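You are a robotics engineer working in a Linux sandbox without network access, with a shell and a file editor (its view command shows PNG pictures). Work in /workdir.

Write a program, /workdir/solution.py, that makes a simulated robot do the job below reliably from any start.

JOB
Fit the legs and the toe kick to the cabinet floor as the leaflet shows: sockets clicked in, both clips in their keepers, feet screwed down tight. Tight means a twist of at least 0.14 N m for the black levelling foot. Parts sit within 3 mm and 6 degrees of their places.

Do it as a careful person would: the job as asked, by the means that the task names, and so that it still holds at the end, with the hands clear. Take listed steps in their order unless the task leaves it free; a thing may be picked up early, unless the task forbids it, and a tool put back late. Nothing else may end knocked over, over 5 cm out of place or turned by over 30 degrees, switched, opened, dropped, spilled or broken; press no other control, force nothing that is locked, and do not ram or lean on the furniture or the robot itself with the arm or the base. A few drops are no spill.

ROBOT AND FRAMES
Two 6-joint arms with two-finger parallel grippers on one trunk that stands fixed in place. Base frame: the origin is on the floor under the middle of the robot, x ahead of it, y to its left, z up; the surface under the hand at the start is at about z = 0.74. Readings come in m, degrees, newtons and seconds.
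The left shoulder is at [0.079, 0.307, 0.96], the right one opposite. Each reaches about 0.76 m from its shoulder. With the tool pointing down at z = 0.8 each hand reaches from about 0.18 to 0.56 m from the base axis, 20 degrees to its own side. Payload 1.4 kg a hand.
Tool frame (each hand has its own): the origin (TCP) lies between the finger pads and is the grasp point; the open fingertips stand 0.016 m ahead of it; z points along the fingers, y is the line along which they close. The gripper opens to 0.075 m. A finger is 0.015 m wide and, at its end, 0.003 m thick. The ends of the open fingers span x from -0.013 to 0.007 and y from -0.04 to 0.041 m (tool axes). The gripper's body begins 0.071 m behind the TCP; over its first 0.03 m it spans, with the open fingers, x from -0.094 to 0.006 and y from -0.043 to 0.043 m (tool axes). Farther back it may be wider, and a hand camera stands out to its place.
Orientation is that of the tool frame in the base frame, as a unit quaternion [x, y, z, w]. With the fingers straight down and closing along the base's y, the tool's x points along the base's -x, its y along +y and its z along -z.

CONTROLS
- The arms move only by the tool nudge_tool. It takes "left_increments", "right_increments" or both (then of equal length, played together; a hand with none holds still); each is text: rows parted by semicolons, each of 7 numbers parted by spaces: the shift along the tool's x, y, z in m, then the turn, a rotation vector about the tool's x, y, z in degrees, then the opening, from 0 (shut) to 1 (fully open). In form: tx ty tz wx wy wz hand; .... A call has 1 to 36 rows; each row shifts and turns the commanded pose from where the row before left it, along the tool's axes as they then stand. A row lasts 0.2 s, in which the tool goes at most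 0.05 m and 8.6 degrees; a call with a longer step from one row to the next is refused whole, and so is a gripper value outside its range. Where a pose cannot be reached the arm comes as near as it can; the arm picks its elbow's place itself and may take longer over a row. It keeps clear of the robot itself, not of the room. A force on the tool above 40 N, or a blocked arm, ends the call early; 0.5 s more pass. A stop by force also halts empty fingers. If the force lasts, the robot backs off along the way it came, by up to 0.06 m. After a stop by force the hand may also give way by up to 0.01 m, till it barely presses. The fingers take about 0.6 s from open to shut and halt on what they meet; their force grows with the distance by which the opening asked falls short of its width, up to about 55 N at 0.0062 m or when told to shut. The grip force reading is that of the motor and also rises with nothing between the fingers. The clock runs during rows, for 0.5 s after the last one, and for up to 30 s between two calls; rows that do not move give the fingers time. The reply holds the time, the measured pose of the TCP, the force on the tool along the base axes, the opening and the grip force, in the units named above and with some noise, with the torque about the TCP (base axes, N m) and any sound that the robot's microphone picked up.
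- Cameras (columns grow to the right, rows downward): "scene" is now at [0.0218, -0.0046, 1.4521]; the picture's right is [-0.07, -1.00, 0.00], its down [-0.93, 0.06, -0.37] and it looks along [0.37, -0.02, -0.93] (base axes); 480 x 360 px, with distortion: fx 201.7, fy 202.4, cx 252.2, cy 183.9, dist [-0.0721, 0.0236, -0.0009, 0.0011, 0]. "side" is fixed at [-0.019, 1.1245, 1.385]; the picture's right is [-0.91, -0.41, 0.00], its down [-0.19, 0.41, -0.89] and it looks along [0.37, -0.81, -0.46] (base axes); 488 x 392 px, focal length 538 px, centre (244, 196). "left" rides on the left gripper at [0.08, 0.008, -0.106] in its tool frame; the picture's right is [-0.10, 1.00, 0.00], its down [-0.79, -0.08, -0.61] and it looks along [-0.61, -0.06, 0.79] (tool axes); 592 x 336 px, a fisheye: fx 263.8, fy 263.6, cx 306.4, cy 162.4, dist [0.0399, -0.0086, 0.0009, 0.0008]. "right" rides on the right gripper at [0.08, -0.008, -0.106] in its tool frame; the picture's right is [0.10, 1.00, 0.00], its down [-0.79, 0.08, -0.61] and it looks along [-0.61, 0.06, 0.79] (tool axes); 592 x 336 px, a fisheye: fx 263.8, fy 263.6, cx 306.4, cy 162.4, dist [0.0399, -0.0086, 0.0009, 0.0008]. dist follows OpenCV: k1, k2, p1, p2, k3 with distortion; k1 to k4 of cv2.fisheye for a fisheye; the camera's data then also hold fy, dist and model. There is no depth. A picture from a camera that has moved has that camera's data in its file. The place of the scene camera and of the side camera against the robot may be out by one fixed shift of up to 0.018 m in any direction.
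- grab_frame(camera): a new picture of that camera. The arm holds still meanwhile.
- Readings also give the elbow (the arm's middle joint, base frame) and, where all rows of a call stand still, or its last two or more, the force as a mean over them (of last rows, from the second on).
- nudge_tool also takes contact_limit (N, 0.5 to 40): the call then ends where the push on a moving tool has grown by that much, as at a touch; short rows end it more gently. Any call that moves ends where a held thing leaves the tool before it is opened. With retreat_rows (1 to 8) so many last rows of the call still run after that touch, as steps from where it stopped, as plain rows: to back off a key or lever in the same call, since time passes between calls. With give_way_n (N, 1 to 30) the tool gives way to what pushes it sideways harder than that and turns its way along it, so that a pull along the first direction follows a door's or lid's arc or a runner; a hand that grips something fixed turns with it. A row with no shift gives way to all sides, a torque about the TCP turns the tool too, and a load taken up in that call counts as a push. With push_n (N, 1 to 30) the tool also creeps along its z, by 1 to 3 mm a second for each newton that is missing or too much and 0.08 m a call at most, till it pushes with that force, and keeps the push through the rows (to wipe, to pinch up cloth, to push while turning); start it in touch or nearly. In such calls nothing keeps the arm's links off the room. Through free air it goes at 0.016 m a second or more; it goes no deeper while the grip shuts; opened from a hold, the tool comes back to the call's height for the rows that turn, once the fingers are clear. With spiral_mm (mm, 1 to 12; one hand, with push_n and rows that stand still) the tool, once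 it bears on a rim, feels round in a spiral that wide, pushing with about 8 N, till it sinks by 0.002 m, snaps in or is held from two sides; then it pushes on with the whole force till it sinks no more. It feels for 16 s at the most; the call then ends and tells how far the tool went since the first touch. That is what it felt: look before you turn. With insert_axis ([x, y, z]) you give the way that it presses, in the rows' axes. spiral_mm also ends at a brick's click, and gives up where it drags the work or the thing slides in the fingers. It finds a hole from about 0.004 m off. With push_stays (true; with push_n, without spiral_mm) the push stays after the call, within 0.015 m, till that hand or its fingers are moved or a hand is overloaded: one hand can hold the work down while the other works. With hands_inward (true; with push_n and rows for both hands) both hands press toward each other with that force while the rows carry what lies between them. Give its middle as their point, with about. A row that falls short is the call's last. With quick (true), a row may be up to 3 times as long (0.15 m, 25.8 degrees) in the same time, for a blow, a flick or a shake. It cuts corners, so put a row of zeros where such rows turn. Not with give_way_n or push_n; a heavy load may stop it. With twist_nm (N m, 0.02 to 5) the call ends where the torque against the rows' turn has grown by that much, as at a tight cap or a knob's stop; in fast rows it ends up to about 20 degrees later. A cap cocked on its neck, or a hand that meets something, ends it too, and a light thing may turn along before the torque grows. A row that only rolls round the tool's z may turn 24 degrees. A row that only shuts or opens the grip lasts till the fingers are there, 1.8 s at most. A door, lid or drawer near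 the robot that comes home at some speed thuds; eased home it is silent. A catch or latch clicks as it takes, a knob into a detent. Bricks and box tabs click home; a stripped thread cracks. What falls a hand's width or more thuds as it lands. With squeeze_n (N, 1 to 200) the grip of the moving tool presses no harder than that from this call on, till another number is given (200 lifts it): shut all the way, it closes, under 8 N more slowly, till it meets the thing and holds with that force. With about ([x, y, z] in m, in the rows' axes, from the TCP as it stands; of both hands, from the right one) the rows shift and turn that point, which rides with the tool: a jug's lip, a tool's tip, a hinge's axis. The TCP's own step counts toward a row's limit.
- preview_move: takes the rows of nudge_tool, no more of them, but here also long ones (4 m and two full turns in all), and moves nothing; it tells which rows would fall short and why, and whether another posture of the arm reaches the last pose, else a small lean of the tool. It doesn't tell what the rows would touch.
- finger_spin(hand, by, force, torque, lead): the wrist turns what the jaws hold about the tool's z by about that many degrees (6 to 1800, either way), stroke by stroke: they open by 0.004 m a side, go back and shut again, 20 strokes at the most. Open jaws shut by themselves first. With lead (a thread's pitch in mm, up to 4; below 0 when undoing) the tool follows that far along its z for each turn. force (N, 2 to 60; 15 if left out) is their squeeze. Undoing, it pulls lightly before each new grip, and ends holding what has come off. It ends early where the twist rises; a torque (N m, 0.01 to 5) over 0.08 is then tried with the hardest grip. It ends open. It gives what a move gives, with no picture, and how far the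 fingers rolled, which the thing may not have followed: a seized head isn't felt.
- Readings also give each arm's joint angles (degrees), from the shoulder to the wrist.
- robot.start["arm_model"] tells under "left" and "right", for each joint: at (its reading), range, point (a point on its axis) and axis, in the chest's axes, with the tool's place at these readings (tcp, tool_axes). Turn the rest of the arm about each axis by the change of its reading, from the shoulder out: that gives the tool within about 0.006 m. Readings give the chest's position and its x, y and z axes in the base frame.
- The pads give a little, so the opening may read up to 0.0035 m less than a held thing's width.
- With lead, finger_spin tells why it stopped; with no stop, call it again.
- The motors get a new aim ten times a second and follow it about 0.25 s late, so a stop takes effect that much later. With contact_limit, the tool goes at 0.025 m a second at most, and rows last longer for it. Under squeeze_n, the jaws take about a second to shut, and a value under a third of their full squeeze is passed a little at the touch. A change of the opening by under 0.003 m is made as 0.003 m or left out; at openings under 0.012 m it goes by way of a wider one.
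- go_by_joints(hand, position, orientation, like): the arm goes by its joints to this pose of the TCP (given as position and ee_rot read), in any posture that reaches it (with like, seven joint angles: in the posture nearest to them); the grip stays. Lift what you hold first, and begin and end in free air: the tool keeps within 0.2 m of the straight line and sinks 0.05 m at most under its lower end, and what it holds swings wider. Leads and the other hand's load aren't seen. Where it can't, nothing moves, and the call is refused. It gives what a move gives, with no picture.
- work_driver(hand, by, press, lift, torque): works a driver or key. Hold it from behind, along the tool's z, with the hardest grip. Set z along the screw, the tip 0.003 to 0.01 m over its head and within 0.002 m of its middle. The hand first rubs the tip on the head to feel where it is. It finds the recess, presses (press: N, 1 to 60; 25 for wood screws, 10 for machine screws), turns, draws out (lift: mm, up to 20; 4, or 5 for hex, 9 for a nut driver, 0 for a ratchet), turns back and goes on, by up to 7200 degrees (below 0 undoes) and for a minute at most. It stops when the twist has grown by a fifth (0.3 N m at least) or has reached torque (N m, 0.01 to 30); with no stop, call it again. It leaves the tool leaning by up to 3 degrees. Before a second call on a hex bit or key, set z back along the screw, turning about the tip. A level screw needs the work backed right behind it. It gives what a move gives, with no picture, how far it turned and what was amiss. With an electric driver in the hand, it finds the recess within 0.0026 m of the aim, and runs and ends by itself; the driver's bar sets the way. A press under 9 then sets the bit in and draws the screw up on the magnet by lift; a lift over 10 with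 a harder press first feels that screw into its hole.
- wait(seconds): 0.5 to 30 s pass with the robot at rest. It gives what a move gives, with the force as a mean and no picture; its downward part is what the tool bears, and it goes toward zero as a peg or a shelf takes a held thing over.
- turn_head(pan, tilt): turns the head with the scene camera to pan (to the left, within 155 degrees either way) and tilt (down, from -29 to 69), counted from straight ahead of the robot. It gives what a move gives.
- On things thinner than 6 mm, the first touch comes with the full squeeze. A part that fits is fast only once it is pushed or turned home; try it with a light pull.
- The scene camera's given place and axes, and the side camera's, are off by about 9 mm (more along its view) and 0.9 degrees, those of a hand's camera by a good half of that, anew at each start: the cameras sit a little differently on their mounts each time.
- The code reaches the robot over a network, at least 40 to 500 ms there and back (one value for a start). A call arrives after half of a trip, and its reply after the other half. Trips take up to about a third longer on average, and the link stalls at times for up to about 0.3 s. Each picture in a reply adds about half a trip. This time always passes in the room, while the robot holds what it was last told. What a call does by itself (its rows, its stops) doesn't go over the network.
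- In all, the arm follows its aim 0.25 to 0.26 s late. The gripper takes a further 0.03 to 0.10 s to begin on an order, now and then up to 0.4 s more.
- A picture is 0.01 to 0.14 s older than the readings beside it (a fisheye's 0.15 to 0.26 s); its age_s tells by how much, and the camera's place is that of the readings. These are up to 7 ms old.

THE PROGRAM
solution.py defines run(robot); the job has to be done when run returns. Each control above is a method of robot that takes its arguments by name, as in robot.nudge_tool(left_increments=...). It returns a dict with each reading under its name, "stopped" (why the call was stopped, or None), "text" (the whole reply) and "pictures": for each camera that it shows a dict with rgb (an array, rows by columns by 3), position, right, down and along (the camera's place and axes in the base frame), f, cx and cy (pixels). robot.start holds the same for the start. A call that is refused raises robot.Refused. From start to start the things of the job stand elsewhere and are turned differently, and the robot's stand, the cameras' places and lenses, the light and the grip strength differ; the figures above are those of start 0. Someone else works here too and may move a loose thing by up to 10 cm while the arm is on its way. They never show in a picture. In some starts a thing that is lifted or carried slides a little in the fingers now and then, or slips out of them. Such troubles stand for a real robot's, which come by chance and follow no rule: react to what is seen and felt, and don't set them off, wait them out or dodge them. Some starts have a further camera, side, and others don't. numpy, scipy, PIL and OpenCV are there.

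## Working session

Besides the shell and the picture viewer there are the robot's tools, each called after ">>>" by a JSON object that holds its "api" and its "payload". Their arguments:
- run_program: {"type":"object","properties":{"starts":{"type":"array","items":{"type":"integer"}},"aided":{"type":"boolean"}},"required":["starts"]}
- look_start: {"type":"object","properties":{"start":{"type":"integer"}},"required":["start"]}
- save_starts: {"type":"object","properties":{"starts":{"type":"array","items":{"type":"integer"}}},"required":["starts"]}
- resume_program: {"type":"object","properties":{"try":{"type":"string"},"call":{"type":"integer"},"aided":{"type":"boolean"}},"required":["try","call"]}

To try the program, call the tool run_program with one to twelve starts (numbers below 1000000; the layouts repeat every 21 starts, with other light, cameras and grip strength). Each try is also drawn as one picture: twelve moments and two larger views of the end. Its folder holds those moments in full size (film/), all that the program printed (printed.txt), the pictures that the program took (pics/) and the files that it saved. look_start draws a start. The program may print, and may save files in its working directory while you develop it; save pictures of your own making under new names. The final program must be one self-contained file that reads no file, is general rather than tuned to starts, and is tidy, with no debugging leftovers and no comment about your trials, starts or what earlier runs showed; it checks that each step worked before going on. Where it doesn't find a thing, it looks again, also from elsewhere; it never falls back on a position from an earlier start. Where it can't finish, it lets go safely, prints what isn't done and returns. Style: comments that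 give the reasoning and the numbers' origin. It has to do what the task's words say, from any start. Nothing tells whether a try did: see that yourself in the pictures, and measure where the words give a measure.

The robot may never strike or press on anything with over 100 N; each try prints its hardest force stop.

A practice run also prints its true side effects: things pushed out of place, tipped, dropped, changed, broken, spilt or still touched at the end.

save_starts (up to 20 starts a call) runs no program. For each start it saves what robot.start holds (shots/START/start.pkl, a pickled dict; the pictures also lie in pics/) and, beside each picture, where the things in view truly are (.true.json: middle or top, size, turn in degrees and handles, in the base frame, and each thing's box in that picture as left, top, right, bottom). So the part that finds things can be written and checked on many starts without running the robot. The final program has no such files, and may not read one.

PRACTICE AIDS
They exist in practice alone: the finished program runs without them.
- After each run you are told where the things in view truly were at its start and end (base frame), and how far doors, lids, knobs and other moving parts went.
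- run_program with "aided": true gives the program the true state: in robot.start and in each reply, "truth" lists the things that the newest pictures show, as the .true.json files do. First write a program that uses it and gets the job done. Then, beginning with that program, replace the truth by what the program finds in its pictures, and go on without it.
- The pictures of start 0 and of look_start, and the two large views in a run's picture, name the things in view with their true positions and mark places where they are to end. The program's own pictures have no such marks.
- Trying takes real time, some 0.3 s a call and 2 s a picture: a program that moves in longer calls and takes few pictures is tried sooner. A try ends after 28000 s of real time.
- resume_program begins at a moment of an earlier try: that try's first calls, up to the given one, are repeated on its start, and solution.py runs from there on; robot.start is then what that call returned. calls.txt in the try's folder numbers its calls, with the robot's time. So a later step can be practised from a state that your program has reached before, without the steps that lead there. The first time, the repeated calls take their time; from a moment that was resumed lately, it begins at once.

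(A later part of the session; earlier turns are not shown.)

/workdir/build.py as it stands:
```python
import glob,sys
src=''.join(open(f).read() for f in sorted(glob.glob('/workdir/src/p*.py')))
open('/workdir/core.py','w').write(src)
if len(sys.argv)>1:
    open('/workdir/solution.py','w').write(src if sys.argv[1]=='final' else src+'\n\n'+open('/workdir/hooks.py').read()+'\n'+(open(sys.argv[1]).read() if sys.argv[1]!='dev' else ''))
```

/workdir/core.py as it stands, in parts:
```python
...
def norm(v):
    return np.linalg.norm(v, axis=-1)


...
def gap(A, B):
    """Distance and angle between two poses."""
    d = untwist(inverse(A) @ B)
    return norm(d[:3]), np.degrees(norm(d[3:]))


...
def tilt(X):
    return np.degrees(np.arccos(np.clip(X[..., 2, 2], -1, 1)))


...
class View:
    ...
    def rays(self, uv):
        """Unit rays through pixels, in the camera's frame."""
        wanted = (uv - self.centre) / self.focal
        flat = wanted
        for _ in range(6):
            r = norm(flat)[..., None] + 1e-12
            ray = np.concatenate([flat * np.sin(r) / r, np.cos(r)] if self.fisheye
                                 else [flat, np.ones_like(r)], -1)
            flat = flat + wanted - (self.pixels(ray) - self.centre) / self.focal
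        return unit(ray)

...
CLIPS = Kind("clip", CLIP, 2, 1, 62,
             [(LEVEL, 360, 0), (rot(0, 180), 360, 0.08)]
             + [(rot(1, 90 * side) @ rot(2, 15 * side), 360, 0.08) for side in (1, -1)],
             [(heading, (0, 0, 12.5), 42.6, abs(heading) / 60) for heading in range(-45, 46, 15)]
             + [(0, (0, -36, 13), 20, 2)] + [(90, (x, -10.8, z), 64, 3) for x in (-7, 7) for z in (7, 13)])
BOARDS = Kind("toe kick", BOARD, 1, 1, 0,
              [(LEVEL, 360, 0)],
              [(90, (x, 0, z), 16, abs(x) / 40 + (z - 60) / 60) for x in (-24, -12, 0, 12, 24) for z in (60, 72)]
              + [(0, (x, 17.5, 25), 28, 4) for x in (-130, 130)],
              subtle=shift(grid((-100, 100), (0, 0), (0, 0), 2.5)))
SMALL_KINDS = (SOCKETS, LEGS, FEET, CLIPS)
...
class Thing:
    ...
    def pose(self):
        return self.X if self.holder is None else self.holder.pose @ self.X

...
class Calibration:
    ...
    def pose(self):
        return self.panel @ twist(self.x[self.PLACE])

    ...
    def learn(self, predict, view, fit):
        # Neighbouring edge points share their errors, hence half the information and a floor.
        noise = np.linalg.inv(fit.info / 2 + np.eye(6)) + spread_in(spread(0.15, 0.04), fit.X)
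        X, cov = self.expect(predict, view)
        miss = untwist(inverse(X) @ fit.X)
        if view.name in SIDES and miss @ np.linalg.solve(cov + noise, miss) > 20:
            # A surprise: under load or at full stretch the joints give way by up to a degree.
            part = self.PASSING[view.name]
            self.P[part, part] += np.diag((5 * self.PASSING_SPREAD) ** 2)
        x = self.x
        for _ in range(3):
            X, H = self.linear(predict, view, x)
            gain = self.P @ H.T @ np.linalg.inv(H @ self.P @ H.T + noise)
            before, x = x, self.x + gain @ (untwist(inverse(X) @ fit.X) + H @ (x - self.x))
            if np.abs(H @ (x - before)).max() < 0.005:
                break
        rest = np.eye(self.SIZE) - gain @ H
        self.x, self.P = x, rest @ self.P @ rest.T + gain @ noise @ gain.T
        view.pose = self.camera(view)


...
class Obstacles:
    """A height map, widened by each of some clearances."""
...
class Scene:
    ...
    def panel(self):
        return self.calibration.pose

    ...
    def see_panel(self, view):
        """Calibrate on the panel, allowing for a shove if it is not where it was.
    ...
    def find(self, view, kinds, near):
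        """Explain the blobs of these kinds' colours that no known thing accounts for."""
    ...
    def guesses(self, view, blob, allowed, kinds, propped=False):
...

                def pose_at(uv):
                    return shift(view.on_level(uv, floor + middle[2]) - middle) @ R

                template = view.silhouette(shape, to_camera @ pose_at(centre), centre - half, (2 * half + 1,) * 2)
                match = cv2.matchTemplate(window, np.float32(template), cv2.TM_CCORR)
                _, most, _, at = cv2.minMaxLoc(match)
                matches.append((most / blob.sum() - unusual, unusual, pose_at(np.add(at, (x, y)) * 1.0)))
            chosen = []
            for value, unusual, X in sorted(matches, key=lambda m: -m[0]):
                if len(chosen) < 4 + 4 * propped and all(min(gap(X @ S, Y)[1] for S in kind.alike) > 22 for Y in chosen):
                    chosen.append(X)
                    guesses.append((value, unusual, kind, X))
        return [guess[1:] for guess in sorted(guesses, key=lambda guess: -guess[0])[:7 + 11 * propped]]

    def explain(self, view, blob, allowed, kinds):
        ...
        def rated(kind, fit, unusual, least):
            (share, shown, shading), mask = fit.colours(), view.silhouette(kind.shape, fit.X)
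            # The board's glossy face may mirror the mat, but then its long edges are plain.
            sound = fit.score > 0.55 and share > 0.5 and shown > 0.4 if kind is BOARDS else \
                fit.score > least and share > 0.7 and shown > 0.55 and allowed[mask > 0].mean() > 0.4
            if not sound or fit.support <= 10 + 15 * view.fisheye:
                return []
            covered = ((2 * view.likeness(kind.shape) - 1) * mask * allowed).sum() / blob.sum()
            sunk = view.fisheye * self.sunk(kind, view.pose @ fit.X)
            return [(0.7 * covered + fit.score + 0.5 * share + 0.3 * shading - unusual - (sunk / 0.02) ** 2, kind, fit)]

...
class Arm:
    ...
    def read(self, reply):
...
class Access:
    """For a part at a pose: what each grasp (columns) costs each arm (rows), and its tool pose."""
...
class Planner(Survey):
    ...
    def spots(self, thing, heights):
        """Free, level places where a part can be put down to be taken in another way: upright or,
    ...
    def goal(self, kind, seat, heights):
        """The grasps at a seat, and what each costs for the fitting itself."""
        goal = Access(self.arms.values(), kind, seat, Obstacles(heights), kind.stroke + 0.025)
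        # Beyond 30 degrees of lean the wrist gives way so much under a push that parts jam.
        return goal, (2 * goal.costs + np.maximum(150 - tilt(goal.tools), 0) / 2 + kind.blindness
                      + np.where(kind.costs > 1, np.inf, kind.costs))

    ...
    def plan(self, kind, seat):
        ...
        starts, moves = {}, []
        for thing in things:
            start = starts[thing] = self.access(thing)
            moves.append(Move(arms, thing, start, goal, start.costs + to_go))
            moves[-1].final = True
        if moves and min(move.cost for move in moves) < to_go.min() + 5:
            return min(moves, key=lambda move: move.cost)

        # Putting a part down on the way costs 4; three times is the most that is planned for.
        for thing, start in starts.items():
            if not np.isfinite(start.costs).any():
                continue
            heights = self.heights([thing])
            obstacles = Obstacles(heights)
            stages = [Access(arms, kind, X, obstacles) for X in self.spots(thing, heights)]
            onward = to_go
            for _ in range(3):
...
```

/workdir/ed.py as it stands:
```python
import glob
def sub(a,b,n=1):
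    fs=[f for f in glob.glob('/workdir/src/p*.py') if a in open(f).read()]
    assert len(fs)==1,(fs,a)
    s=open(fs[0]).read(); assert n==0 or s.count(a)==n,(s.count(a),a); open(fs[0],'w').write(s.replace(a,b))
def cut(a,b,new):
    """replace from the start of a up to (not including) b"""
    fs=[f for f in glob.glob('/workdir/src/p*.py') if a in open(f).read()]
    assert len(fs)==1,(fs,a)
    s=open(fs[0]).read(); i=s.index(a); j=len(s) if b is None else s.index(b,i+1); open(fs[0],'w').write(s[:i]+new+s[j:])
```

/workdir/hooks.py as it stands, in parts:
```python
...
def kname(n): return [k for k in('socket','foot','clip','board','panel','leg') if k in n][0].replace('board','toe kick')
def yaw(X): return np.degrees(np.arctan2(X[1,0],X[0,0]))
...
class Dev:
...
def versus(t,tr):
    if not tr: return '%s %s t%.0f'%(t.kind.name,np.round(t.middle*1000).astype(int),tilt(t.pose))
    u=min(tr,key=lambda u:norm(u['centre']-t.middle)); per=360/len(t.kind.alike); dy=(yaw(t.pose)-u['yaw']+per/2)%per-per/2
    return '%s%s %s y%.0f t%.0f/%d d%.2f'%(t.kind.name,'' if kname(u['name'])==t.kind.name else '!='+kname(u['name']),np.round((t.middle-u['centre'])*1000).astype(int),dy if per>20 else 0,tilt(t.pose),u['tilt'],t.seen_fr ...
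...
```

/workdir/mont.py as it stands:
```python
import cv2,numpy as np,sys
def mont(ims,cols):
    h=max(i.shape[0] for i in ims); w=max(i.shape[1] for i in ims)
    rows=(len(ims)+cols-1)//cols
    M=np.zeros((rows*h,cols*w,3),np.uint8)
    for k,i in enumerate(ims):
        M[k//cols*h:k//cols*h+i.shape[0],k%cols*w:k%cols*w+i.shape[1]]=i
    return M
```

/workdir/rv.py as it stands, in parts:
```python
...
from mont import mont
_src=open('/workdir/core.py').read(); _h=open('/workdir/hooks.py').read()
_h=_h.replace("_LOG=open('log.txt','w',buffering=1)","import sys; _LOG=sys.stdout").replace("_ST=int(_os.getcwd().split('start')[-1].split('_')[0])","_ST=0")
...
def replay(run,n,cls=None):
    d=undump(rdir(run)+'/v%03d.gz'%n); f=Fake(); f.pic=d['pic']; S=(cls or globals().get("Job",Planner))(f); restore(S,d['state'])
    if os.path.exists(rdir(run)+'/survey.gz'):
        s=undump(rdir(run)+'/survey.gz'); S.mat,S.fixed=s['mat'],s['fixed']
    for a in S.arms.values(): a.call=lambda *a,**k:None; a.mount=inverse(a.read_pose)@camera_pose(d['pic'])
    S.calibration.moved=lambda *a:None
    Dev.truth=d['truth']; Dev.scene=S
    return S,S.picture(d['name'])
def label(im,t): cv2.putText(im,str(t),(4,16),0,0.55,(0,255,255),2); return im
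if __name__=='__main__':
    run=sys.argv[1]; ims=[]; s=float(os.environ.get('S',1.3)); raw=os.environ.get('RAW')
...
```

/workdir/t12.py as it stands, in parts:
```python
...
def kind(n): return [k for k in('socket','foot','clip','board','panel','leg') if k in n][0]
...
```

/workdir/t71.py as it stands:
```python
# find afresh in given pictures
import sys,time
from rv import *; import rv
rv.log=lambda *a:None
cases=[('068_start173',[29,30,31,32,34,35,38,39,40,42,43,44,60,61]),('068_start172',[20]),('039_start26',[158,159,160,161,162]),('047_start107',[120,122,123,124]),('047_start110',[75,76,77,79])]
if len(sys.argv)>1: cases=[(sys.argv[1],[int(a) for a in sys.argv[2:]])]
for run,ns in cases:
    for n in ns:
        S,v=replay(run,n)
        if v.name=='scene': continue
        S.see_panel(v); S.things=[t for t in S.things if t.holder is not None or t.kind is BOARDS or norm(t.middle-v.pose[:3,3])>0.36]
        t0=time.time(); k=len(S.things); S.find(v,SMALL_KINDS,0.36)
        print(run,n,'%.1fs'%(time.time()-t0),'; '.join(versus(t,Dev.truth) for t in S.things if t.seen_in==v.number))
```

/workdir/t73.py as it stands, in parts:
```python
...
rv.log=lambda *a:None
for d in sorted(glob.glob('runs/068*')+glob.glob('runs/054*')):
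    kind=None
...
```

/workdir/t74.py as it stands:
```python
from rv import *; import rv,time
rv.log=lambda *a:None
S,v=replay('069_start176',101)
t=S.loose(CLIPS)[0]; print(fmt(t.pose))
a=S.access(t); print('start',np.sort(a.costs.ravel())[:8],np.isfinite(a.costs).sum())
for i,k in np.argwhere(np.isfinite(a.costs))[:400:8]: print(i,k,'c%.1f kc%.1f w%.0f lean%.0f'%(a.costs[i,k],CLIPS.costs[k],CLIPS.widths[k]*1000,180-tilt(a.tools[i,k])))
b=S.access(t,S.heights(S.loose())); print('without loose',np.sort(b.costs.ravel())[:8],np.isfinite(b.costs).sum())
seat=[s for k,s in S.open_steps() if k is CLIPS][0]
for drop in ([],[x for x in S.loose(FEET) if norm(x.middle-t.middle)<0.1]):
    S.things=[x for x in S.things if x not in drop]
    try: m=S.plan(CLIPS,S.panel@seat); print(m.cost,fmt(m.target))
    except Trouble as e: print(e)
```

```bash
cd /workdir && grep -E "plan clip|DROP|TROUBLE" runs/069_start175/log.txt | sed -n '/DROP/,$p' | head -12 | sed 's/  */ /g; s/\[ /[/g; s/ \]/]/g' | cut -c1-130; cat >> t74.py <<'EOF'
heights=S.heights([t]); ob=Obstacles(heights); arms=list(S.arms.values()); t0=time.time()
sp=S.spots(t,heights); print(len(sp),{int(round(tilt(X))):0 for X in sp}.keys())
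stages=[Access(arms,CLIPS,X,ob) for X in sp]; goal,to_go=S.goal(CLIPS,S.panel@seat,heights); onward=to_go; print(time.time()-t0)
for it in range(6):
    values=[s.costs+CLIPS.costs+4+(s.costs+onward).min() for s in stages]; onward=np.min([to_go,*values],0)
    print(it,'start',(a.costs+onward).min(),{tl:round(min([(s.costs+onward).min() for s in stages if abs(tilt(s.pose)-tl)<5]),1) for tl in (0,90,180)})
EOF
python3 t74.py | tail -9
```

```text
 578 !! DROP clip [376. 123. 903.] follow call 444
 579 !! TROUBLE the clip slipped out of the fingers call 446 pic 73 attempt step fit_clip bring carry_out travel follow send
 593 plan clip [563 412 752] left c37.9 g783 w3.0 lean15 room12 roll40 -> lean15 room14 roll-69 [300 200 760] STAGE 4.9s
 604 plan clip [564 415 752] left c38.4 g783 w3.0 lean15 room12 roll40 -> lean15 room14 roll-69 [300 200 760] STAGE 4.4s
 628 plan clip [288 199 747] left c36.9 g829 w3.0 lean1 room13 roll102 -> lean0 room20 roll16 [300 200 760] STAGE 4.5s
 642 plan clip [287 199 751] right c29.9 g644 w3.0 lean51 room30 roll21 -> lean40 room18 roll-59 [240 -280 761] STAGE 7.2s
 656 plan clip [287 198 751] right c29.2 g644 w3.0 lean53 room29 roll22 -> lean40 room18 roll-59 [240 -280 761] STAGE 6.2s
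 680 plan clip [248 -266 766] left c15.2 g753 w3.0 lean59 room24 roll-3 -> lean30 room26 roll41 [300 200 740] STAGE 3.2s
 690 plan clip [251 -266 758] left c16.5 g752 w3.0 lean53 room21 roll-10 -> lean37 room19 roll44 [220 160 740] STAGE 3.4s
 708 !! DROP clip [213. 166. 767.] come_again call 515
 709 !! TROUBLE the clip slipped out of the fingers call 517 pic 82 attempt step fit_clip bring carry_out set_down settle come_aga
 798 !! TROUBLE no clip is to be found call 567 pic 97 attempt step fit_clip bring approach plan
no clip can be taken
448 dict_keys([0, 180, 90])
3.0974104404449463
0 start inf {0: np.float64(2.0), 90: np.float64(18.6), 180: np.float64(inf)}
1 start inf {0: np.float64(2.0), 90: np.float64(18.6), 180: np.float64(42.2)}
2 start inf {0: np.float64(2.0), 90: np.float64(18.6), 180: np.float64(34.0)}
3 start 48.467581667852535 {0: np.float64(2.0), 90: np.float64(18.6), 180: np.float64(34.0)}
4 start 48.467581667852535 {0: np.float64(2.0), 90: np.float64(18.6), 180: np.float64(34.0)}
5 start 48.467581667852535 {0: np.float64(2.0), 90: np.float64(18.6), 180: np.float64(34.0)}
```

```bash
cd /workdir && cat > ed31.py <<'EOF'
from ed import *
sub('''        # Putting a part down on the way costs 4; three times is the most that is planned for.''','''        # Putting a part down on the way costs 4; an overturned clip may need that several times.''')
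sub('''            for _ in range(3):
                values =''','''            for _ in range(6):
                values =''')
sub('''            chosen = []
            for value, unusual, X in sorted(matches, key=lambda m: -m[0]):
                if len(chosen) < 4 + 4 * propped and all(min(gap(X @ S, Y)[1] for S in kind.alike) > 22 for Y in chosen):
''','''            # Two for each way to rest, lest one with many headings crowd out the others.
            chosen = []
            for value, unusual, X in sorted(matches, key=lambda m: -m[0]):
                if len(chosen) < 6 + 2 * propped and sum(abs(tilt(X) - tilt(Y)) < 1 for Y in chosen) < 2 + propped \\
                        and all(min(gap(X @ S, Y)[1] for S in kind.alike) > 22 for Y in chosen):
''')
sub("[:7 + 11 * propped]]","[:18 if propped else 9]]")
sub('''            sunk = view.fisheye * self.sunk(kind, view.pose @ fit.X)
            return [(0.7 * covered + fit.score + 0.5 * share + 0.3 * shading - unusual - (sunk / 0.02) ** 2, kind, fit)]''',
'''            # A hand camera tells a distance within a twentieth, so the part may seem sunk by that much.
            sunk = view.fisheye * self.sunk(kind, view.pose @ fit.X) / (0.05 * norm(fit.X[:3, 3]))
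            return [(0.7 * covered + fit.score + 0.5 * share + 0.3 * shading - unusual - sunk ** 2, kind, fit)]''')
EOF
python3 ed31.py; python3 build.py; python3 t71.py 069_start194 154 160 161 163 165 167; python3 t71.py | cut -c1-120; ls runs/068_start170 | grep -v '\.gz'
```

```text
069_start194 154 4.9s 
069_start194 160 1.0s foot [-2 -1  5] y0 t179/180 d0.29
069_start194 161 1.9s foot [-2  0  4] y0 t178/180 d0.18
069_start194 163 1.5s foot [-3  1  6] y0 t179/180 d0.18
069_start194 165 1.5s foot [-1  0  4] y0 t178/180 d0.18
069_start194 167 1.4s foot [-12   0  10] y0 t91/180 d0.19
068_start173 29 3.9s socket [ 0  1 -1] y-0 t22/23 d0.31
068_start173 30 4.9s socket [-2  1  0] y-0 t23/23 d0.22
068_start173 31 4.6s socket [-1  0 -1] y-0 t23/23 d0.27
068_start173 32 7.3s socket [-2  1  0] y-0 t22/23 d0.21
068_start173 34 4.1s socket [-1  1 -1] y-0 t23/24 d0.30
068_start173 35 7.8s socket [-3  1  1] y-0 t23/24 d0.21; clip [20 -5  2] y162 t0/0 d0.29
068_start173 38 10.8s socket [ 0  1 -2] y-0 t23/24 d0.19; socket [-1  1  0] y-0 t0/0 d0.29; socket [-2  0  0] y0 t0/0 d0
068_start173 39 6.8s socket [-1  1 -1] y-0 t23/24 d0.25; socket [-2  1  1] y0 t0/0 d0.35
068_start173 40 9.6s socket [-1  1 -1] y0 t24/24 d0.19; socket [-1  0  0] y-0 t0/0 d0.29; socket [-3  0  0] y-0 t0/0 d0.
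068_start173 42 4.4s socket [-1  1 -1] y-0 t23/24 d0.30
068_start173 43 6.9s socket [ 0  0 -2] y-1 t23/24 d0.21
068_start173 44 5.4s socket [-1  1 -1] y-0 t23/24 d0.26; socket [-2  1  1] y0 t0/0 d0.36
068_start173 60 0.2s 
068_start173 61 4.9s socket [ 1  1 -3] y8 t23/23 d0.27
068_start172 20 3.4s socket [0 2 1] y-0 t1/0 d0.20; leg [ 0 -3  0] y-2 t0/0 d0.30
039_start26 158 6.3s leg [1 1 0] y-1 t0/0 d0.28; socket [2 1 0] y-2 t23/20 d0.31
039_start26 159 2.6s socket [-2  2 -2] y0 t20/20 d0.23
039_start26 160 6.3s socket [ 2  1 -1] y-2 t25/23 d0.31; leg [1 1 0] y-1 t0/0 d0.28
039_start26 161 2.8s 
039_start26 162 2.9s socket [ 0 -1  0] y0 t25/23 d0.32
047_start107 120 1.6s 
047_start107 122 1.2s 
047_start107 123 1.8s 
047_start107 124 2.1s 
047_start110 75 0.1s 
047_start110 76 0.8s foot [-1 -2  2] y0 t0/0 d0.37
047_start110 77 0.1s 
047_start110 79 0.8s foot [-2 -3  6] y0 t0/0 d0.33
calls.txt
film
film.png
log.txt
pics
printed.txt
solution.py
```

```bash
cd /workdir && cat src_067/p*.py > tmp/core_old.py && cat > t75.py <<'EOF'
import sys,time,collections,re
if sys.argv[1]=='old':
    s=open('rv.py').read().replace('/workdir/core.py','/workdir/tmp/core_old.py').split("if __name__")[0]; exec(s)
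else: exec(open('rv.py').read().split("if __name__")[0])
log=lambda *a:None
C=collections.Counter(); bad=[]; t0=time.time()
for d in sorted(glob.glob('runs/068*')+glob.glob('runs/069*')):
    for n in (8,10,12,20,60):
        try: S,v=replay(d[5:],n)
        except FileNotFoundError: continue
        if any(a.load for a in S.arms.values()): continue
        S.see_panel(v); near=2 if v.name=='scene' else 0.42
        S.things=[t for t in S.things if t.holder is not None or t.kind is BOARDS or norm(t.middle-v.pose[:3,3])>near]
        S.find(v,SMALL_KINDS,near)
        for t in S.things:
            if t.seen_in!=v.number: continue
            u=min(Dev.truth,key=lambda u:norm(u['centre']-t.middle)); per=360/len(t.kind.alike); dy=(yaw(t.pose)-u['yaw']+per/2)%per-per/2
            r='phantom' if norm(u['centre']-t.middle)>0.03 else 'kind' if kname(u['name'])!=t.kind.name else 'tilt' if abs(tilt(t.pose)-u['tilt'])>12 else 'yaw' if per>100 and abs(dy)>12 else 'ok'
            C[v.name=='scene',r]+=1
            if r!='ok' and v.name!='scene': bad.append((d[9:],n,versus(t,Dev.truth)))
print(sys.argv[1],dict(C),'%.0fs'%(time.time()-t0)); [print(' ',*b) for b in bad]
EOF
(timeout 560 python3 t75.py old > tmp/o.txt 2>&1 &  timeout 560 python3 t75.py new > tmp/n.txt 2>&1; wait); cat tmp/o.txt tmp/n.txt | cut -c1-200
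```

```text
old {(False, 'ok'): 186, (False, 'phantom'): 2, (False, 'yaw'): 1, (False, 'tilt'): 2, (True, 'tilt'): 5, (True, 'ok'): 11, (True, 'kind'): 3, (True, 'phantom'): 1} 172s
  start171 20 socket [-124    0    3] y-32 t2/31 d0.21
  start188 20 socket!=leg [-23  40 -25] y-40 t3/0 d0.20
  start177 20 clip [2 3 0] y18 t0/0 d0.35
  start178 20 socket [ 0  1 -2] y4 t3/19 d0.27
  start181 12 socket [15 -3  1] y-7 t33/0 d0.28
new {(False, 'ok'): 190, (False, 'tilt'): 3, (False, 'phantom'): 1, (False, 'yaw'): 1, (True, 'tilt'): 4, (True, 'ok'): 13, (True, 'kind'): 2, (True, 'phantom'): 1} 219s
  start169 60 foot [-8  3  4] y0 t13/0 d0.41
  start171 10 socket [ 7 -1  7] y7 t48/0 d0.23
  start188 20 foot!=leg [-26  42 -21] y0 t0/0 d0.21
  start177 20 clip [2 3 0] y18 t0/0 d0.35
  start181 12 socket [15 -3  1] y-7 t33/0 d0.28
```

```bash
cd /workdir && python3 lint.py 130 && cp -r src src_070 && python3 build.py final && wc solution.py && ls && cat build.py
```

```text
unbound []
unused []
no such attr []
long [] lines 2781
  2781  17647 142250 solution.py
__pycache__
b1.py
b2.py
b3.py
b4.py
b5.py
build.py
c1.py
c2.py
c3.py
cam.py
core.py
d1.py
d2.py
dev.py
drops.py
e1.py
e2.py
e3.py
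e4.py
e5.py
e6.py
e7.py
e8.py
e9.py
ed.py
ed1.py
ed10.py
ed11.py
ed12.py
ed13.py
ed14.py
ed15.py
ed16.py
ed17.py
ed18.py
ed19.py
ed2.py
ed20.py
ed21.py
ed22.py
ed23.py
ed24.py
ed25.py
ed26.py
ed27.py
ed28.py
ed29.py
ed3.py
ed30.py
ed31.py
ed4.py
ed5.py
ed6.py
ed7.py
ed8.py
ed9.py
fs.py
g.sh
hooks.py
kin.py
lg.sh
lint.py
mont.py
mv.py
mv2.py
pics
rect.py
rs.py
rs2.py
runs
rv.py
sf.py
shapefit.py
shapes.py
sheet.py
shots
solution.py
src
src_031
src_038
src_040
src_047
src_048b
src_053
src_067
src_070
src_v1
st.py
start0
survey.gz
t1.py
t10.py
t11.py
t12.py
t13.py
t14.py
t2.py
t20.py
t21.py
t22.py
t23.py
t24.py
t25.py
t3.py
t30.py
t31.py
t32.py
t33.py
t34.py
t35.py
t36.py
t37.py
t38.py
t39.py
t4.py
t40.py
t41.py
t42.py
t43.py
t44.py
t45.py
t46.py
t47.py
t48.py
t49.py
t5.py
t50.py
t51.py
t52.py
t53.py
t54.py
t55.py
t56.py
t57.py
t58.py
t6.py
t60.py
t61.py
t62.py
t63.py
t64.py
t65.py
t66.py
t67.py
t68.py
t69.py
t7.py
t70.py
t71.py
t72.py
t73.py
t74.py
t75.py
t8.py
t9.py
tmp
tp.py
u1.py
u2.py
u3.py
u4.py
up.py
ut.py
vis.py
z.py
zc.py
import glob,sys
src=''.join(open(f).read() for f in sorted(glob.glob('/workdir/src/p*.py')))
open('/workdir/core.py','w').write(src)
if len(sys.argv)>1:
    open('/workdir/solution.py','w').write(src if sys.argv[1]=='final' else src+'\n\n'+open('/workdir/hooks.py').read()+'\n'+(open(sys.argv[1]).read() if sys.argv[1]!='dev' else ''))
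```

>>> {"api": "run_program", "payload": {"starts": [200,201,202,203,204,205,206,207], "aided": false}}

```text
start 200: the program ran to its end; ended at 356 s after 175 calls; force stops 0; side effects: none; picture: runs/070_start200/film.png
truly, at the start (base frame, m): cabinet floor panel middle [0.418, 0.02, 0.749], turned -91.0 degrees; grey cabinet leg middle [0.684, 0.317, 0.779], turned 95.0 degrees; grey cabinet leg middle [0.266, 0.292, 0.779], turned -11.0 degrees; grey cabinet leg middle [0.459, -0.325, 0.779], turned 124.0 degrees; grey cabinet leg middle [0.59, -0.11, 0.779], turned -173.0 degrees; blue toe kick clip middle [0.495, 0.297, 0.75], turned -88.0 degrees; blue toe kick clip middle [0.618, -0.453, 0.75], turned -19.0 degrees; brown toe kick board middle [0.237, 0.033, 0.782], turned 95.0 degrees; black leg socket middle [0.3, -0.235, 0.759], turned -90.0 degrees; black levelling foot middle [0.313, 0.536, 0.755], turned -102.0 degrees; black leg socket middle [0.217, -0.215, 0.756], turned -108.0 degrees; black levelling foot middle [0.408, 0.515, 0.755], turned 155.0 degrees; black leg socket middle [0.629, -0.307, 0.756], turned -134.0 degrees; black levelling foot middle [0.593, 0.25, 0.755], turned -179.0 degrees; black leg socket middle [0.37, -0.487, 0.756], turned -57.0 degrees; black levelling foot middle [0.621, 0.445, 0.755], turned 97.0 degrees
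truly, at the end (base frame, m): cabinet floor panel middle [0.418, 0.02, 0.749], turned -91.0 degrees; grey cabinet leg middle [0.684, 0.317, 0.779], turned 95.0 degrees; grey cabinet leg middle [0.266, 0.292, 0.779], turned -11.0 degrees; grey cabinet leg middle [0.459, -0.325, 0.779], turned 124.0 degrees; grey cabinet leg middle [0.59, -0.11, 0.779], turned -173.0 degrees; blue toe kick clip middle [0.495, 0.297, 0.75], turned -88.0 degrees; blue toe kick clip middle [0.618, -0.453, 0.75], turned -19.0 degrees; brown toe kick board middle [0.237, 0.033, 0.782], turned 95.0 degrees; black leg socket middle [0.5, 0.149, 0.764], turned -91.0 degrees; black levelling foot middle [0.313, 0.536, 0.755], turned -102.0 degrees; black leg socket middle [0.206, -0.158, 0.756], turned -109.0 degrees; black levelling foot middle [0.408, 0.515, 0.755], turned 155.0 degrees; black leg socket middle [0.375, 0.151, 0.764], turned -91.0 degrees; black levelling foot middle [0.593, 0.25, 0.755], turned -179.0 degrees; black leg socket middle [0.496, -0.111, 0.764], turned -91.0 degrees; black levelling foot middle [0.621, 0.445, 0.755], turned 97.0 degrees
Setback: no socket can be taken.
Setback: no socket can be taken.
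Setback: no socket can be taken.
Setback: no socket can be taken.
Setback: no socket can be taken.
Setback: no socket can be taken.
Setback: no socket can be taken.
Setback: no socket can be taken.
Setback: no socket can be taken.
Setback: no socket can be taken.
Setback: no socket can be taken.
Not done: the socket at [ 0.13  -0.045] m from the panel's middle.
Not done: the leg at [-0.13  0.08] m from the panel's middle.
Not done: the leg at [0.13 0.08] m from the panel's middle.
Not done: the leg at [-0.13  -0.045] m from the panel's middle.
Not done: the leg at [ 0.13  -0.045] m from the panel's middle.
Not done: the toe kick at [ 0.  -0.1] m from the panel's middle.
Not done: the clip at [-0.13  -0.045] m from the panel's middle.
Not done: the clip at [ 0.13  -0.045] m from the panel's middle.
Not done: the foot at [-0.13  0.08] m from the panel's middle.
Not done: the foot at [0.13 0.08] m from the panel's middle.
Not done: the foot at [-0.13  -0.045] m from the panel's middle.
Not done: the foot at [ 0.13  -0.045] m from the panel's middle.

start 201: the program ran to its end; ended at 1940 s after 902 calls; force stops 0; side effects: none; picture: runs/070_start201/film.png
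truly, at the start (base frame, m): cabinet floor panel middle [0.452, -0.064, 0.749], turned 89.0 degrees; grey cabinet leg middle [0.659, 0.19, 0.779], turned 58.0 degrees; grey cabinet leg middle [0.64, 0.266, 0.779], turned 106.0 degrees; grey cabinet leg middle [0.38, -0.443, 0.779], turned -179.0 degrees; grey cabinet leg middle [0.496, -0.445, 0.779], turned 159.0 degrees; blue toe kick clip middle [0.366, 0.201, 0.75], turned -98.0 degrees; blue toe kick clip middle [0.294, -0.498, 0.75], turned -109.0 degrees; brown toe kick board middle [0.256, -0.012, 0.782], turned -96.0 degrees; black leg socket middle [0.243, -0.257, 0.756], turned -161.0 degrees; black levelling foot middle [0.506, 0.213, 0.755], turned 32.0 degrees; black leg socket middle [0.416, -0.542, 0.756], turned -30.0 degrees; black levelling foot middle [0.237, 0.225, 0.755], turned 71.0 degrees; black leg socket middle [0.571, -0.546, 0.756], turned 0.0 degrees; black levelling foot middle [0.309, 0.438, 0.755], turned 121.0 degrees; black leg socket middle [0.635, -0.364, 0.756], turned 127.0 degrees; black levelling foot middle [0.508, 0.419, 0.755], turned 126.0 degrees
truly, at the end (base frame, m): cabinet floor panel middle [0.452, -0.064, 0.749], turned 89.0 degrees; grey cabinet leg middle [0.37, -0.192, 0.803], turned 0.0 degrees; grey cabinet leg middle [0.499, 0.066, 0.803], turned 90.0 degrees; grey cabinet leg middle [0.495, -0.195, 0.803], turned 179.0 degrees; grey cabinet leg middle [0.374, 0.067, 0.803], turned -92.0 degrees; blue toe kick clip middle [0.51, 0.065, 0.79], turned 88.0 degrees; blue toe kick clip middle [0.506, -0.195, 0.79], turned 87.0 degrees; brown toe kick board middle [0.545, -0.067, 0.8], turned 89.0 degrees; black leg socket middle [0.495, -0.194, 0.764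], turned -91.0 degrees; black levelling foot middle [0.499, 0.066, 0.843], turned 19.0 degrees; black leg socket middle [0.499, 0.066, 0.764], turned -91.0 degrees; black levelling foot middle [0.495, -0.195, 0.843], turned 10.0 degrees; black leg socket middle [0.374, 0.067, 0.764], turned 88.0 degrees; black levelling foot middle [0.374, 0.067, 0.843], turned 59.0 degrees; black leg socket middle [0.37, -0.192, 0.764], turned 89.0 degrees; black levelling foot middle [0.37, -0.192, 0.843], turned 51.0 degrees

start 202: the program ran to its end; ended at 3117 s after 1375 calls; force stops 0; side effects: none; picture: runs/070_start202/film.png
truly, at the start (base frame, m): cabinet floor panel middle [0.519, 0.038, 0.749], turned -92.0 degrees; grey cabinet leg middle [0.701, 0.109, 0.779], turned -44.0 degrees; grey cabinet leg middle [0.455, 0.277, 0.779], turned 101.0 degrees; grey cabinet leg middle [0.302, -0.113, 0.779], turned 120.0 degrees; grey cabinet leg middle [0.478, -0.425, 0.779], turned -69.0 degrees; blue toe kick clip middle [0.532, 0.324, 0.75], turned -22.0 degrees; blue toe kick clip middle [0.569, -0.458, 0.75], turned -22.0 degrees; brown toe kick board middle [0.307, 0.133, 0.782], turned -94.0 degrees; black leg socket middle [0.382, -0.352, 0.756], turned -138.0 degrees; black levelling foot middle [0.407, 0.514, 0.755], turned -73.0 degrees; black leg socket middle [0.503, -0.345, 0.756], turned -33.0 degrees; black levelling foot middle [0.514, 0.49, 0.755], turned 76.0 degrees; black leg socket middle [0.694, -0.119, 0.756], turned -67.0 degrees; black levelling foot middle [0.378, 0.281, 0.755], turned 176.0 degrees; black leg socket middle [0.763, -0.252, 0.756], turned -4.0 degrees; black levelling foot middle [0.679, 0.341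, 0.755], turned -70.0 degrees
truly, at the end (base frame, m): cabinet floor panel middle [0.519, 0.038, 0.749], turned -92.0 degrees; grey cabinet leg middle [0.47, -0.09, 0.803], turned 180.0 degrees; grey cabinet leg middle [0.602, 0.166, 0.803], turned 89.0 degrees; grey cabinet leg middle [0.477, 0.169, 0.803], turned 180.0 degrees; grey cabinet leg middle [0.595, -0.094, 0.803], turned -1.0 degrees; blue toe kick clip middle [0.466, 0.169, 0.79], turned -91.0 degrees; blue toe kick clip middle [0.459, -0.09, 0.79], turned -91.0 degrees; brown toe kick board middle [0.425, 0.04, 0.8], turned -91.0 degrees; black leg socket middle [0.602, 0.166, 0.764], turned -92.0 degrees; black levelling foot middle [0.477, 0.169, 0.843], turned -74.0 degrees; black leg socket middle [0.595, -0.094, 0.764], turned -92.0 degrees; black levelling foot middle [0.602, 0.166, 0.843], turned 0.0 degrees; black leg socket middle [0.477, 0.169, 0.764], turned 88.0 degrees; black levelling foot middle [0.595, -0.094, 0.843], turned -19.0 degrees; black leg socket middle [0.47, -0.09, 0.764], turned -92.0 degrees; black levelling foot middle [0.47, -0.09, 0.843], turned -116.0 degrees

start 203: the program ran to its end; ended at 1263 s after 612 calls; force stops 0; side effects: none; picture: runs/070_start203/film.png
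truly, at the start (base frame, m): cabinet floor panel middle [0.525, 0.102, 0.749], turned 85.0 degrees; grey cabinet leg middle [0.599, 0.424, 0.779], turned -3.0 degrees; grey cabinet leg middle [0.626, 0.346, 0.779], turned -67.0 degrees; grey cabinet leg middle [0.312, -0.148, 0.779], turned 110.0 degrees; grey cabinet leg middle [0.49, -0.349, 0.779], turned 51.0 degrees; blue toe kick clip middle [0.804, 0.373, 0.75], turned 98.0 degrees; blue toe kick clip middle [0.697, -0.261, 0.75], turned 129.0 degrees; brown toe kick board middle [0.319, 0.113, 0.782], turned -84.0 degrees; black leg socket middle [0.406, -0.33, 0.756], turned -36.0 degrees; black levelling foot middle [0.387, 0.352, 0.755], turned 163.0 degrees; black leg socket middle [0.781, -0.167, 0.756], turned -1.0 degrees; black levelling foot middle [0.557, 0.572, 0.755], turned 68.0 degrees; black leg socket middle [0.556, -0.393, 0.756], turned 94.0 degrees; black levelling foot middle [0.532, 0.367, 0.755], turned -141.0 degrees; black leg socket middle [0.595, -0.258, 0.758], turned 94.0 degrees; black levelling foot middle [0.406, 0.578, 0.755], turned 65.0 degrees
truly, at the end (base frame, m): cabinet floor panel middle [0.448, 0.102, 0.749], turned 85.0 degrees; grey cabinet leg middle [0.379, 0.239, 0.803], turned -4.0 degrees; grey cabinet leg middle [0.357, -0.021, 0.803], turned -95.0 degrees; grey cabinet leg middle [0.504, 0.228, 0.803], turned 175.0 degrees; grey cabinet leg middle [0.482, -0.031, 0.803], turned -5.0 degrees; blue toe kick clip middle [0.652, 0.39, 0.75], turned 74.0 degrees; blue toe kick clip middle [0.515, 0.228, 0.79], turned 84.0 degrees; brown toe kick board middle [0.541, 0.094, 0.8], turned 85.0 degrees; black leg socket middle [0.503, 0.228, 0.764], turned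 85.0 degrees; black levelling foot middle [0.387, 0.352, 0.755], turned 163.0 degrees; black leg socket middle [0.357, -0.02, 0.764], turned 85.0 degrees; black levelling foot middle [0.557, 0.572, 0.755], turned 68.0 degrees; black leg socket middle [0.379, 0.239, 0.764], turned 85.0 degrees; black levelling foot middle [0.532, 0.367, 0.755], turned -141.0 degrees; black leg socket middle [0.481, -0.031, 0.764], turned 85.0 degrees; black levelling foot middle [0.406, 0.578, 0.755], turned 65.0 degrees
Setback: no clip can be taken.
Setback: no clip can be taken.
Setback: no clip can be taken.
Setback: no clip can be taken.
Setback: no clip can be taken.
Setback: no clip can be taken.
Setback: no clip can be taken.
Setback: no clip can be taken.
Setback: no clip can be taken.
Setback: no clip can be taken.
Setback: no clip can be taken.
Not done: the clip at [-0.13  -0.045] m from the panel's middle.
Not done: the foot at [ 0.13  -0.045] m from the panel's middle.
Not done: the foot at [-0.13  -0.045] m from the panel's middle.
Not done: the foot at [0.13 0.08] m from the panel's middle.
Not done: the foot at [-0.13  0.08] m from the panel's middle.

start 204: the program ran to its end; ended at 2220 s after 1081 calls; force stops 0; side effects: none; picture: runs/070_start204/film.png
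truly, at the start (base frame, m): cabinet floor panel middle [0.458, 0.022, 0.749], turned -94.0 degrees; grey cabinet leg middle [0.528, 0.326, 0.779], turned -11.0 degrees; grey cabinet leg middle [0.258, 0.303, 0.779], turned 81.0 degrees; grey cabinet leg middle [0.63, -0.233, 0.779], turned 66.0 degrees; grey cabinet leg middle [0.262, -0.215, 0.779], turned 78.0 degrees; blue toe kick clip middle [0.449, 0.527, 0.75], turned -50.0 degrees; blue toe kick clip middle [0.569, -0.35, 0.75], turned 166.0 degrees; brown toe kick board middle [0.269, 0.045, 0.782], turned -98.0 degrees; black leg socket middle [0.437, -0.349, 0.756], turned 36.0 degrees; black levelling foot middle [0.344, 0.514, 0.755], turned -122.0 degrees; black leg socket middle [0.276, -0.345, 0.756], turned -84.0 degrees; black levelling foot middle [0.419, 0.295, 0.755], turned 76.0 degrees; black leg socket middle [0.641, -0.024, 0.756], turned 77.0 degrees; black levelling foot middle [0.678, 0.304, 0.755], turned 118.0 degrees; black leg socket middle [0.658, -0.354, 0.756], turned -126.0 degrees; black levelling foot middle [0.642, 0.204, 0.755], turned 100.0 degrees
truly, at the end (base frame, m): cabinet floor panel middle [0.458, 0.022, 0.749], turned -94.0 degrees; grey cabinet leg middle [0.547, 0.146, 0.803], turned -5.0 degrees; grey cabinet leg middle [0.423, 0.155, 0.803], turned 85.0 degrees; grey cabinet leg middle [0.404, -0.104, 0.803], turned 86.0 degrees; grey cabinet leg middle [0.529, -0.113, 0.803], turned 87.0 degrees; blue toe kick clip middle [0.412, 0.155, 0.79], turned -93.0 degrees; blue toe kick clip middle [0.393, -0.104, 0.79], turned -95.0 degrees; brown toe kick board middle [0.364, 0.028, 0.8], turned -94.0 degrees; black leg socket middle [0.547, 0.146, 0.764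], turned 86.0 degrees; black levelling foot middle [0.529, -0.113, 0.843], turned 41.0 degrees; black leg socket middle [0.529, -0.113, 0.764], turned -94.0 degrees; black levelling foot middle [0.547, 0.146, 0.843], turned 55.0 degrees; black leg socket middle [0.404, -0.104, 0.764], turned -94.0 degrees; black levelling foot middle [0.404, -0.104, 0.843], turned 161.0 degrees; black leg socket middle [0.423, 0.155, 0.764], turned -95.0 degrees; black levelling foot middle [0.423, 0.155, 0.843], turned 77.0 degrees

start 205: the program ran to its end; ended at 2580 s after 1158 calls; force stops 0; side effects: none; picture: runs/070_start205/film.png
truly, at the start (base frame, m): cabinet floor panel middle [0.462, -0.073, 0.749], turned -85.0 degrees; grey cabinet leg middle [0.366, 0.399, 0.779], turned 158.0 degrees; grey cabinet leg middle [0.306, 0.393, 0.779], turned -170.0 degrees; grey cabinet leg middle [0.265, -0.397, 0.779], turned -120.0 degrees; grey cabinet leg middle [0.341, -0.466, 0.779], turned -137.0 degrees; blue toe kick clip middle [0.651, 0.279, 0.75], turned -124.0 degrees; blue toe kick clip middle [0.442, -0.477, 0.75], turned -47.0 degrees; brown toe kick board middle [0.275, 0.079, 0.782], turned -84.0 degrees; black leg socket middle [0.342, -0.395, 0.756], turned -178.0 degrees; black levelling foot middle [0.454, 0.456, 0.755], turned -144.0 degrees; black leg socket middle [0.263, -0.242, 0.756], turned -74.0 degrees; black levelling foot middle [0.357, 0.256, 0.755], turned 10.0 degrees; black leg socket middle [0.559, -0.526, 0.756], turned 69.0 degrees; black levelling foot middle [0.564, 0.228, 0.755], turned 79.0 degrees; black leg socket middle [0.739, -0.431, 0.756], turned 51.0 degrees; black levelling foot middle [0.655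, 0.373, 0.755], turned -60.0 degrees
truly, at the end (base frame, m): cabinet floor panel middle [0.462, -0.073, 0.749], turned -86.0 degrees; grey cabinet leg middle [0.407, 0.053, 0.803], turned 95.0 degrees; grey cabinet leg middle [0.532, 0.063, 0.803], turned -176.0 degrees; grey cabinet leg middle [0.428, -0.206, 0.803], turned -85.0 degrees; grey cabinet leg middle [0.552, -0.196, 0.803], turned -85.0 degrees; blue toe kick clip middle [0.396, 0.052, 0.79], turned -85.0 degrees; blue toe kick clip middle [0.417, -0.207, 0.79], turned -85.0 degrees; brown toe kick board middle [0.369, -0.082, 0.8], turned -85.0 degrees; black leg socket middle [0.552, -0.196, 0.764], turned -86.0 degrees; black levelling foot middle [0.532, 0.063, 0.843], turned 161.0 degrees; black leg socket middle [0.532, 0.063, 0.764], turned -86.0 degrees; black levelling foot middle [0.428, -0.206, 0.843], turned 87.0 degrees; black leg socket middle [0.427, -0.206, 0.764], turned 94.0 degrees; black levelling foot middle [0.552, -0.196, 0.843], turned -171.0 degrees; black leg socket middle [0.407, 0.053, 0.764], turned 94.0 degrees; black levelling foot middle [0.407, 0.053, 0.843], turned -99.0 degrees

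start 206: the program ran to its end; ended at 1707 s after 832 calls; force stops 0; side effects: none; picture: runs/070_start206/film.png
truly, at the start (base frame, m): cabinet floor panel middle [0.41, 0.09, 0.749], turned -90.0 degrees; grey cabinet leg middle [0.236, 0.587, 0.779], turned 38.0 degrees; grey cabinet leg middle [0.572, 0.215, 0.779], turned -115.0 degrees; grey cabinet leg middle [0.414, -0.376, 0.779], turned 52.0 degrees; grey cabinet leg middle [0.502, -0.37, 0.779], turned 119.0 degrees; blue toe kick clip middle [0.501, 0.351, 0.75], turned 89.0 degrees; blue toe kick clip middle [0.672, -0.252, 0.75], turned -11.0 degrees; brown toe kick board middle [0.244, 0.056, 0.782], turned 93.0 degrees; black leg socket middle [0.325, -0.396, 0.756], turned 66.0 degrees; black levelling foot middle [0.321, 0.572, 0.755], turned 126.0 degrees; black leg socket middle [0.218, -0.211, 0.756], turned 46.0 degrees; black levelling foot middle [0.399, 0.352, 0.755], turned 126.0 degrees; black leg socket middle [0.573, -0.064, 0.756], turned -94.0 degrees; black levelling foot middle [0.681, 0.36, 0.755], turned -6.0 degrees; black leg socket middle [0.549, -0.26, 0.756], turned 57.0 degrees; black levelling foot middle [0.602, 0.408, 0.755], turned 64.0 degrees
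truly, at the end (base frame, m): cabinet floor panel middle [0.41, 0.09, 0.749], turned -90.0 degrees; grey cabinet leg middle [0.49, 0.22, 0.803], turned 0.0 degrees; grey cabinet leg middle [0.365, 0.22, 0.803], turned 180.0 degrees; grey cabinet leg middle [0.49, -0.04, 0.803], turned 89.0 degrees; grey cabinet leg middle [0.365, -0.04, 0.803], turned 178.0 degrees; blue toe kick clip middle [0.354, -0.04, 0.79], turned -90.0 degrees; blue toe kick clip middle [0.353, 0.22, 0.79], turned -91.0 degrees; brown toe kick board middle [0.315, 0.09, 0.8], turned -90.0 degrees; black leg socket middle [0.49, -0.04, 0.764], turned 90.0 degrees; black levelling foot middle [0.49, -0.04, 0.843], turned 20.0 degrees; black leg socket middle [0.49, 0.22, 0.764], turned 89.0 degrees; black levelling foot middle [0.49, 0.22, 0.843], turned 142.0 degrees; black leg socket middle [0.365, -0.04, 0.764], turned -90.0 degrees; black levelling foot middle [0.681, 0.36, 0.755], turned -6.0 degrees; black leg socket middle [0.365, 0.22, 0.764], turned -90.0 degrees; black levelling foot middle [0.365, -0.04, 0.843], turned 3.0 degrees
Setback: no foot can be taken.
Setback: no foot can be taken.
Setback: no foot can be taken.
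Setback: no foot can be taken.
Setback: no foot can be taken.
Setback: no foot can be taken.
Setback: no foot can be taken.
Setback: no foot can be taken.
Setback: no foot can be taken.
Setback: no foot can be taken.
Setback: no foot can be taken.
Not done: the foot at [-0.13  -0.045] m from the panel's middle.

start 207: the program ran to its end; ended at 2399 s after 1112 calls; force stops 0; side effects: none; picture: runs/070_start207/film.png
truly, at the start (base frame, m): cabinet floor panel middle [0.41, 0.04, 0.749], turned -90.0 degrees; grey cabinet leg middle [0.196, 0.421, 0.779], turned -167.0 degrees; grey cabinet leg middle [0.674, 0.411, 0.779], turned -47.0 degrees; grey cabinet leg middle [0.365, -0.298, 0.779], turned 169.0 degrees; grey cabinet leg middle [0.24, -0.173, 0.779], turned -56.0 degrees; blue toe kick clip middle [0.456, 0.356, 0.75], turned 139.0 degrees; blue toe kick clip middle [0.709, -0.275, 0.75], turned -18.0 degrees; brown toe kick board middle [0.188, 0.118, 0.782], turned -88.0 degrees; black leg socket middle [0.211, -0.245, 0.756], turned -21.0 degrees; black levelling foot middle [0.562, 0.518, 0.755], turned -169.0 degrees; black leg socket middle [0.592, -0.073, 0.756], turned -82.0 degrees; black levelling foot middle [0.269, 0.299, 0.755], turned -104.0 degrees; black leg socket middle [0.259, -0.419, 0.756], turned -39.0 degrees; black levelling foot middle [0.225, 0.505, 0.755], turned 146.0 degrees; black leg socket middle [0.534, -0.448, 0.756], turned -52.0 degrees; black levelling foot middle [0.629, 0.288, 0.755], turned -67.0 degrees
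truly, at the end (base frame, m): cabinet floor panel middle [0.41, 0.04, 0.749], turned -90.0 degrees; grey cabinet leg middle [0.365, 0.17, 0.803], turned 180.0 degrees; grey cabinet leg middle [0.365, -0.09, 0.803], turned -90.0 degrees; grey cabinet leg middle [0.49, -0.09, 0.803], turned -179.0 degrees; grey cabinet leg middle [0.49, 0.17, 0.803], turned -2.0 degrees; blue toe kick clip middle [0.354, -0.09, 0.79], turned -90.0 degrees; blue toe kick clip middle [0.354, 0.17, 0.79], turned -90.0 degrees; brown toe kick board middle [0.316, 0.04, 0.8], turned -90.0 degrees; black leg socket middle [0.49, 0.17, 0.764], turned 90.0 degrees; black levelling foot middle [0.49, -0.09, 0.843], turned 131.0 degrees; black leg socket middle [0.365, 0.17, 0.764], turned -90.0 degrees; black levelling foot middle [0.365, -0.09, 0.843], turned -90.0 degrees; black leg socket middle [0.365, -0.09, 0.764], turned -90.0 degrees; black levelling foot middle [0.49, 0.17, 0.843], turned 70.0 degrees; black leg socket middle [0.49, -0.09, 0.764], turned -90.0 degrees; black levelling foot middle [0.365, 0.17, 0.843], turned -85.0 degrees
Setback: the toe kick does not come to stand in its place.
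```

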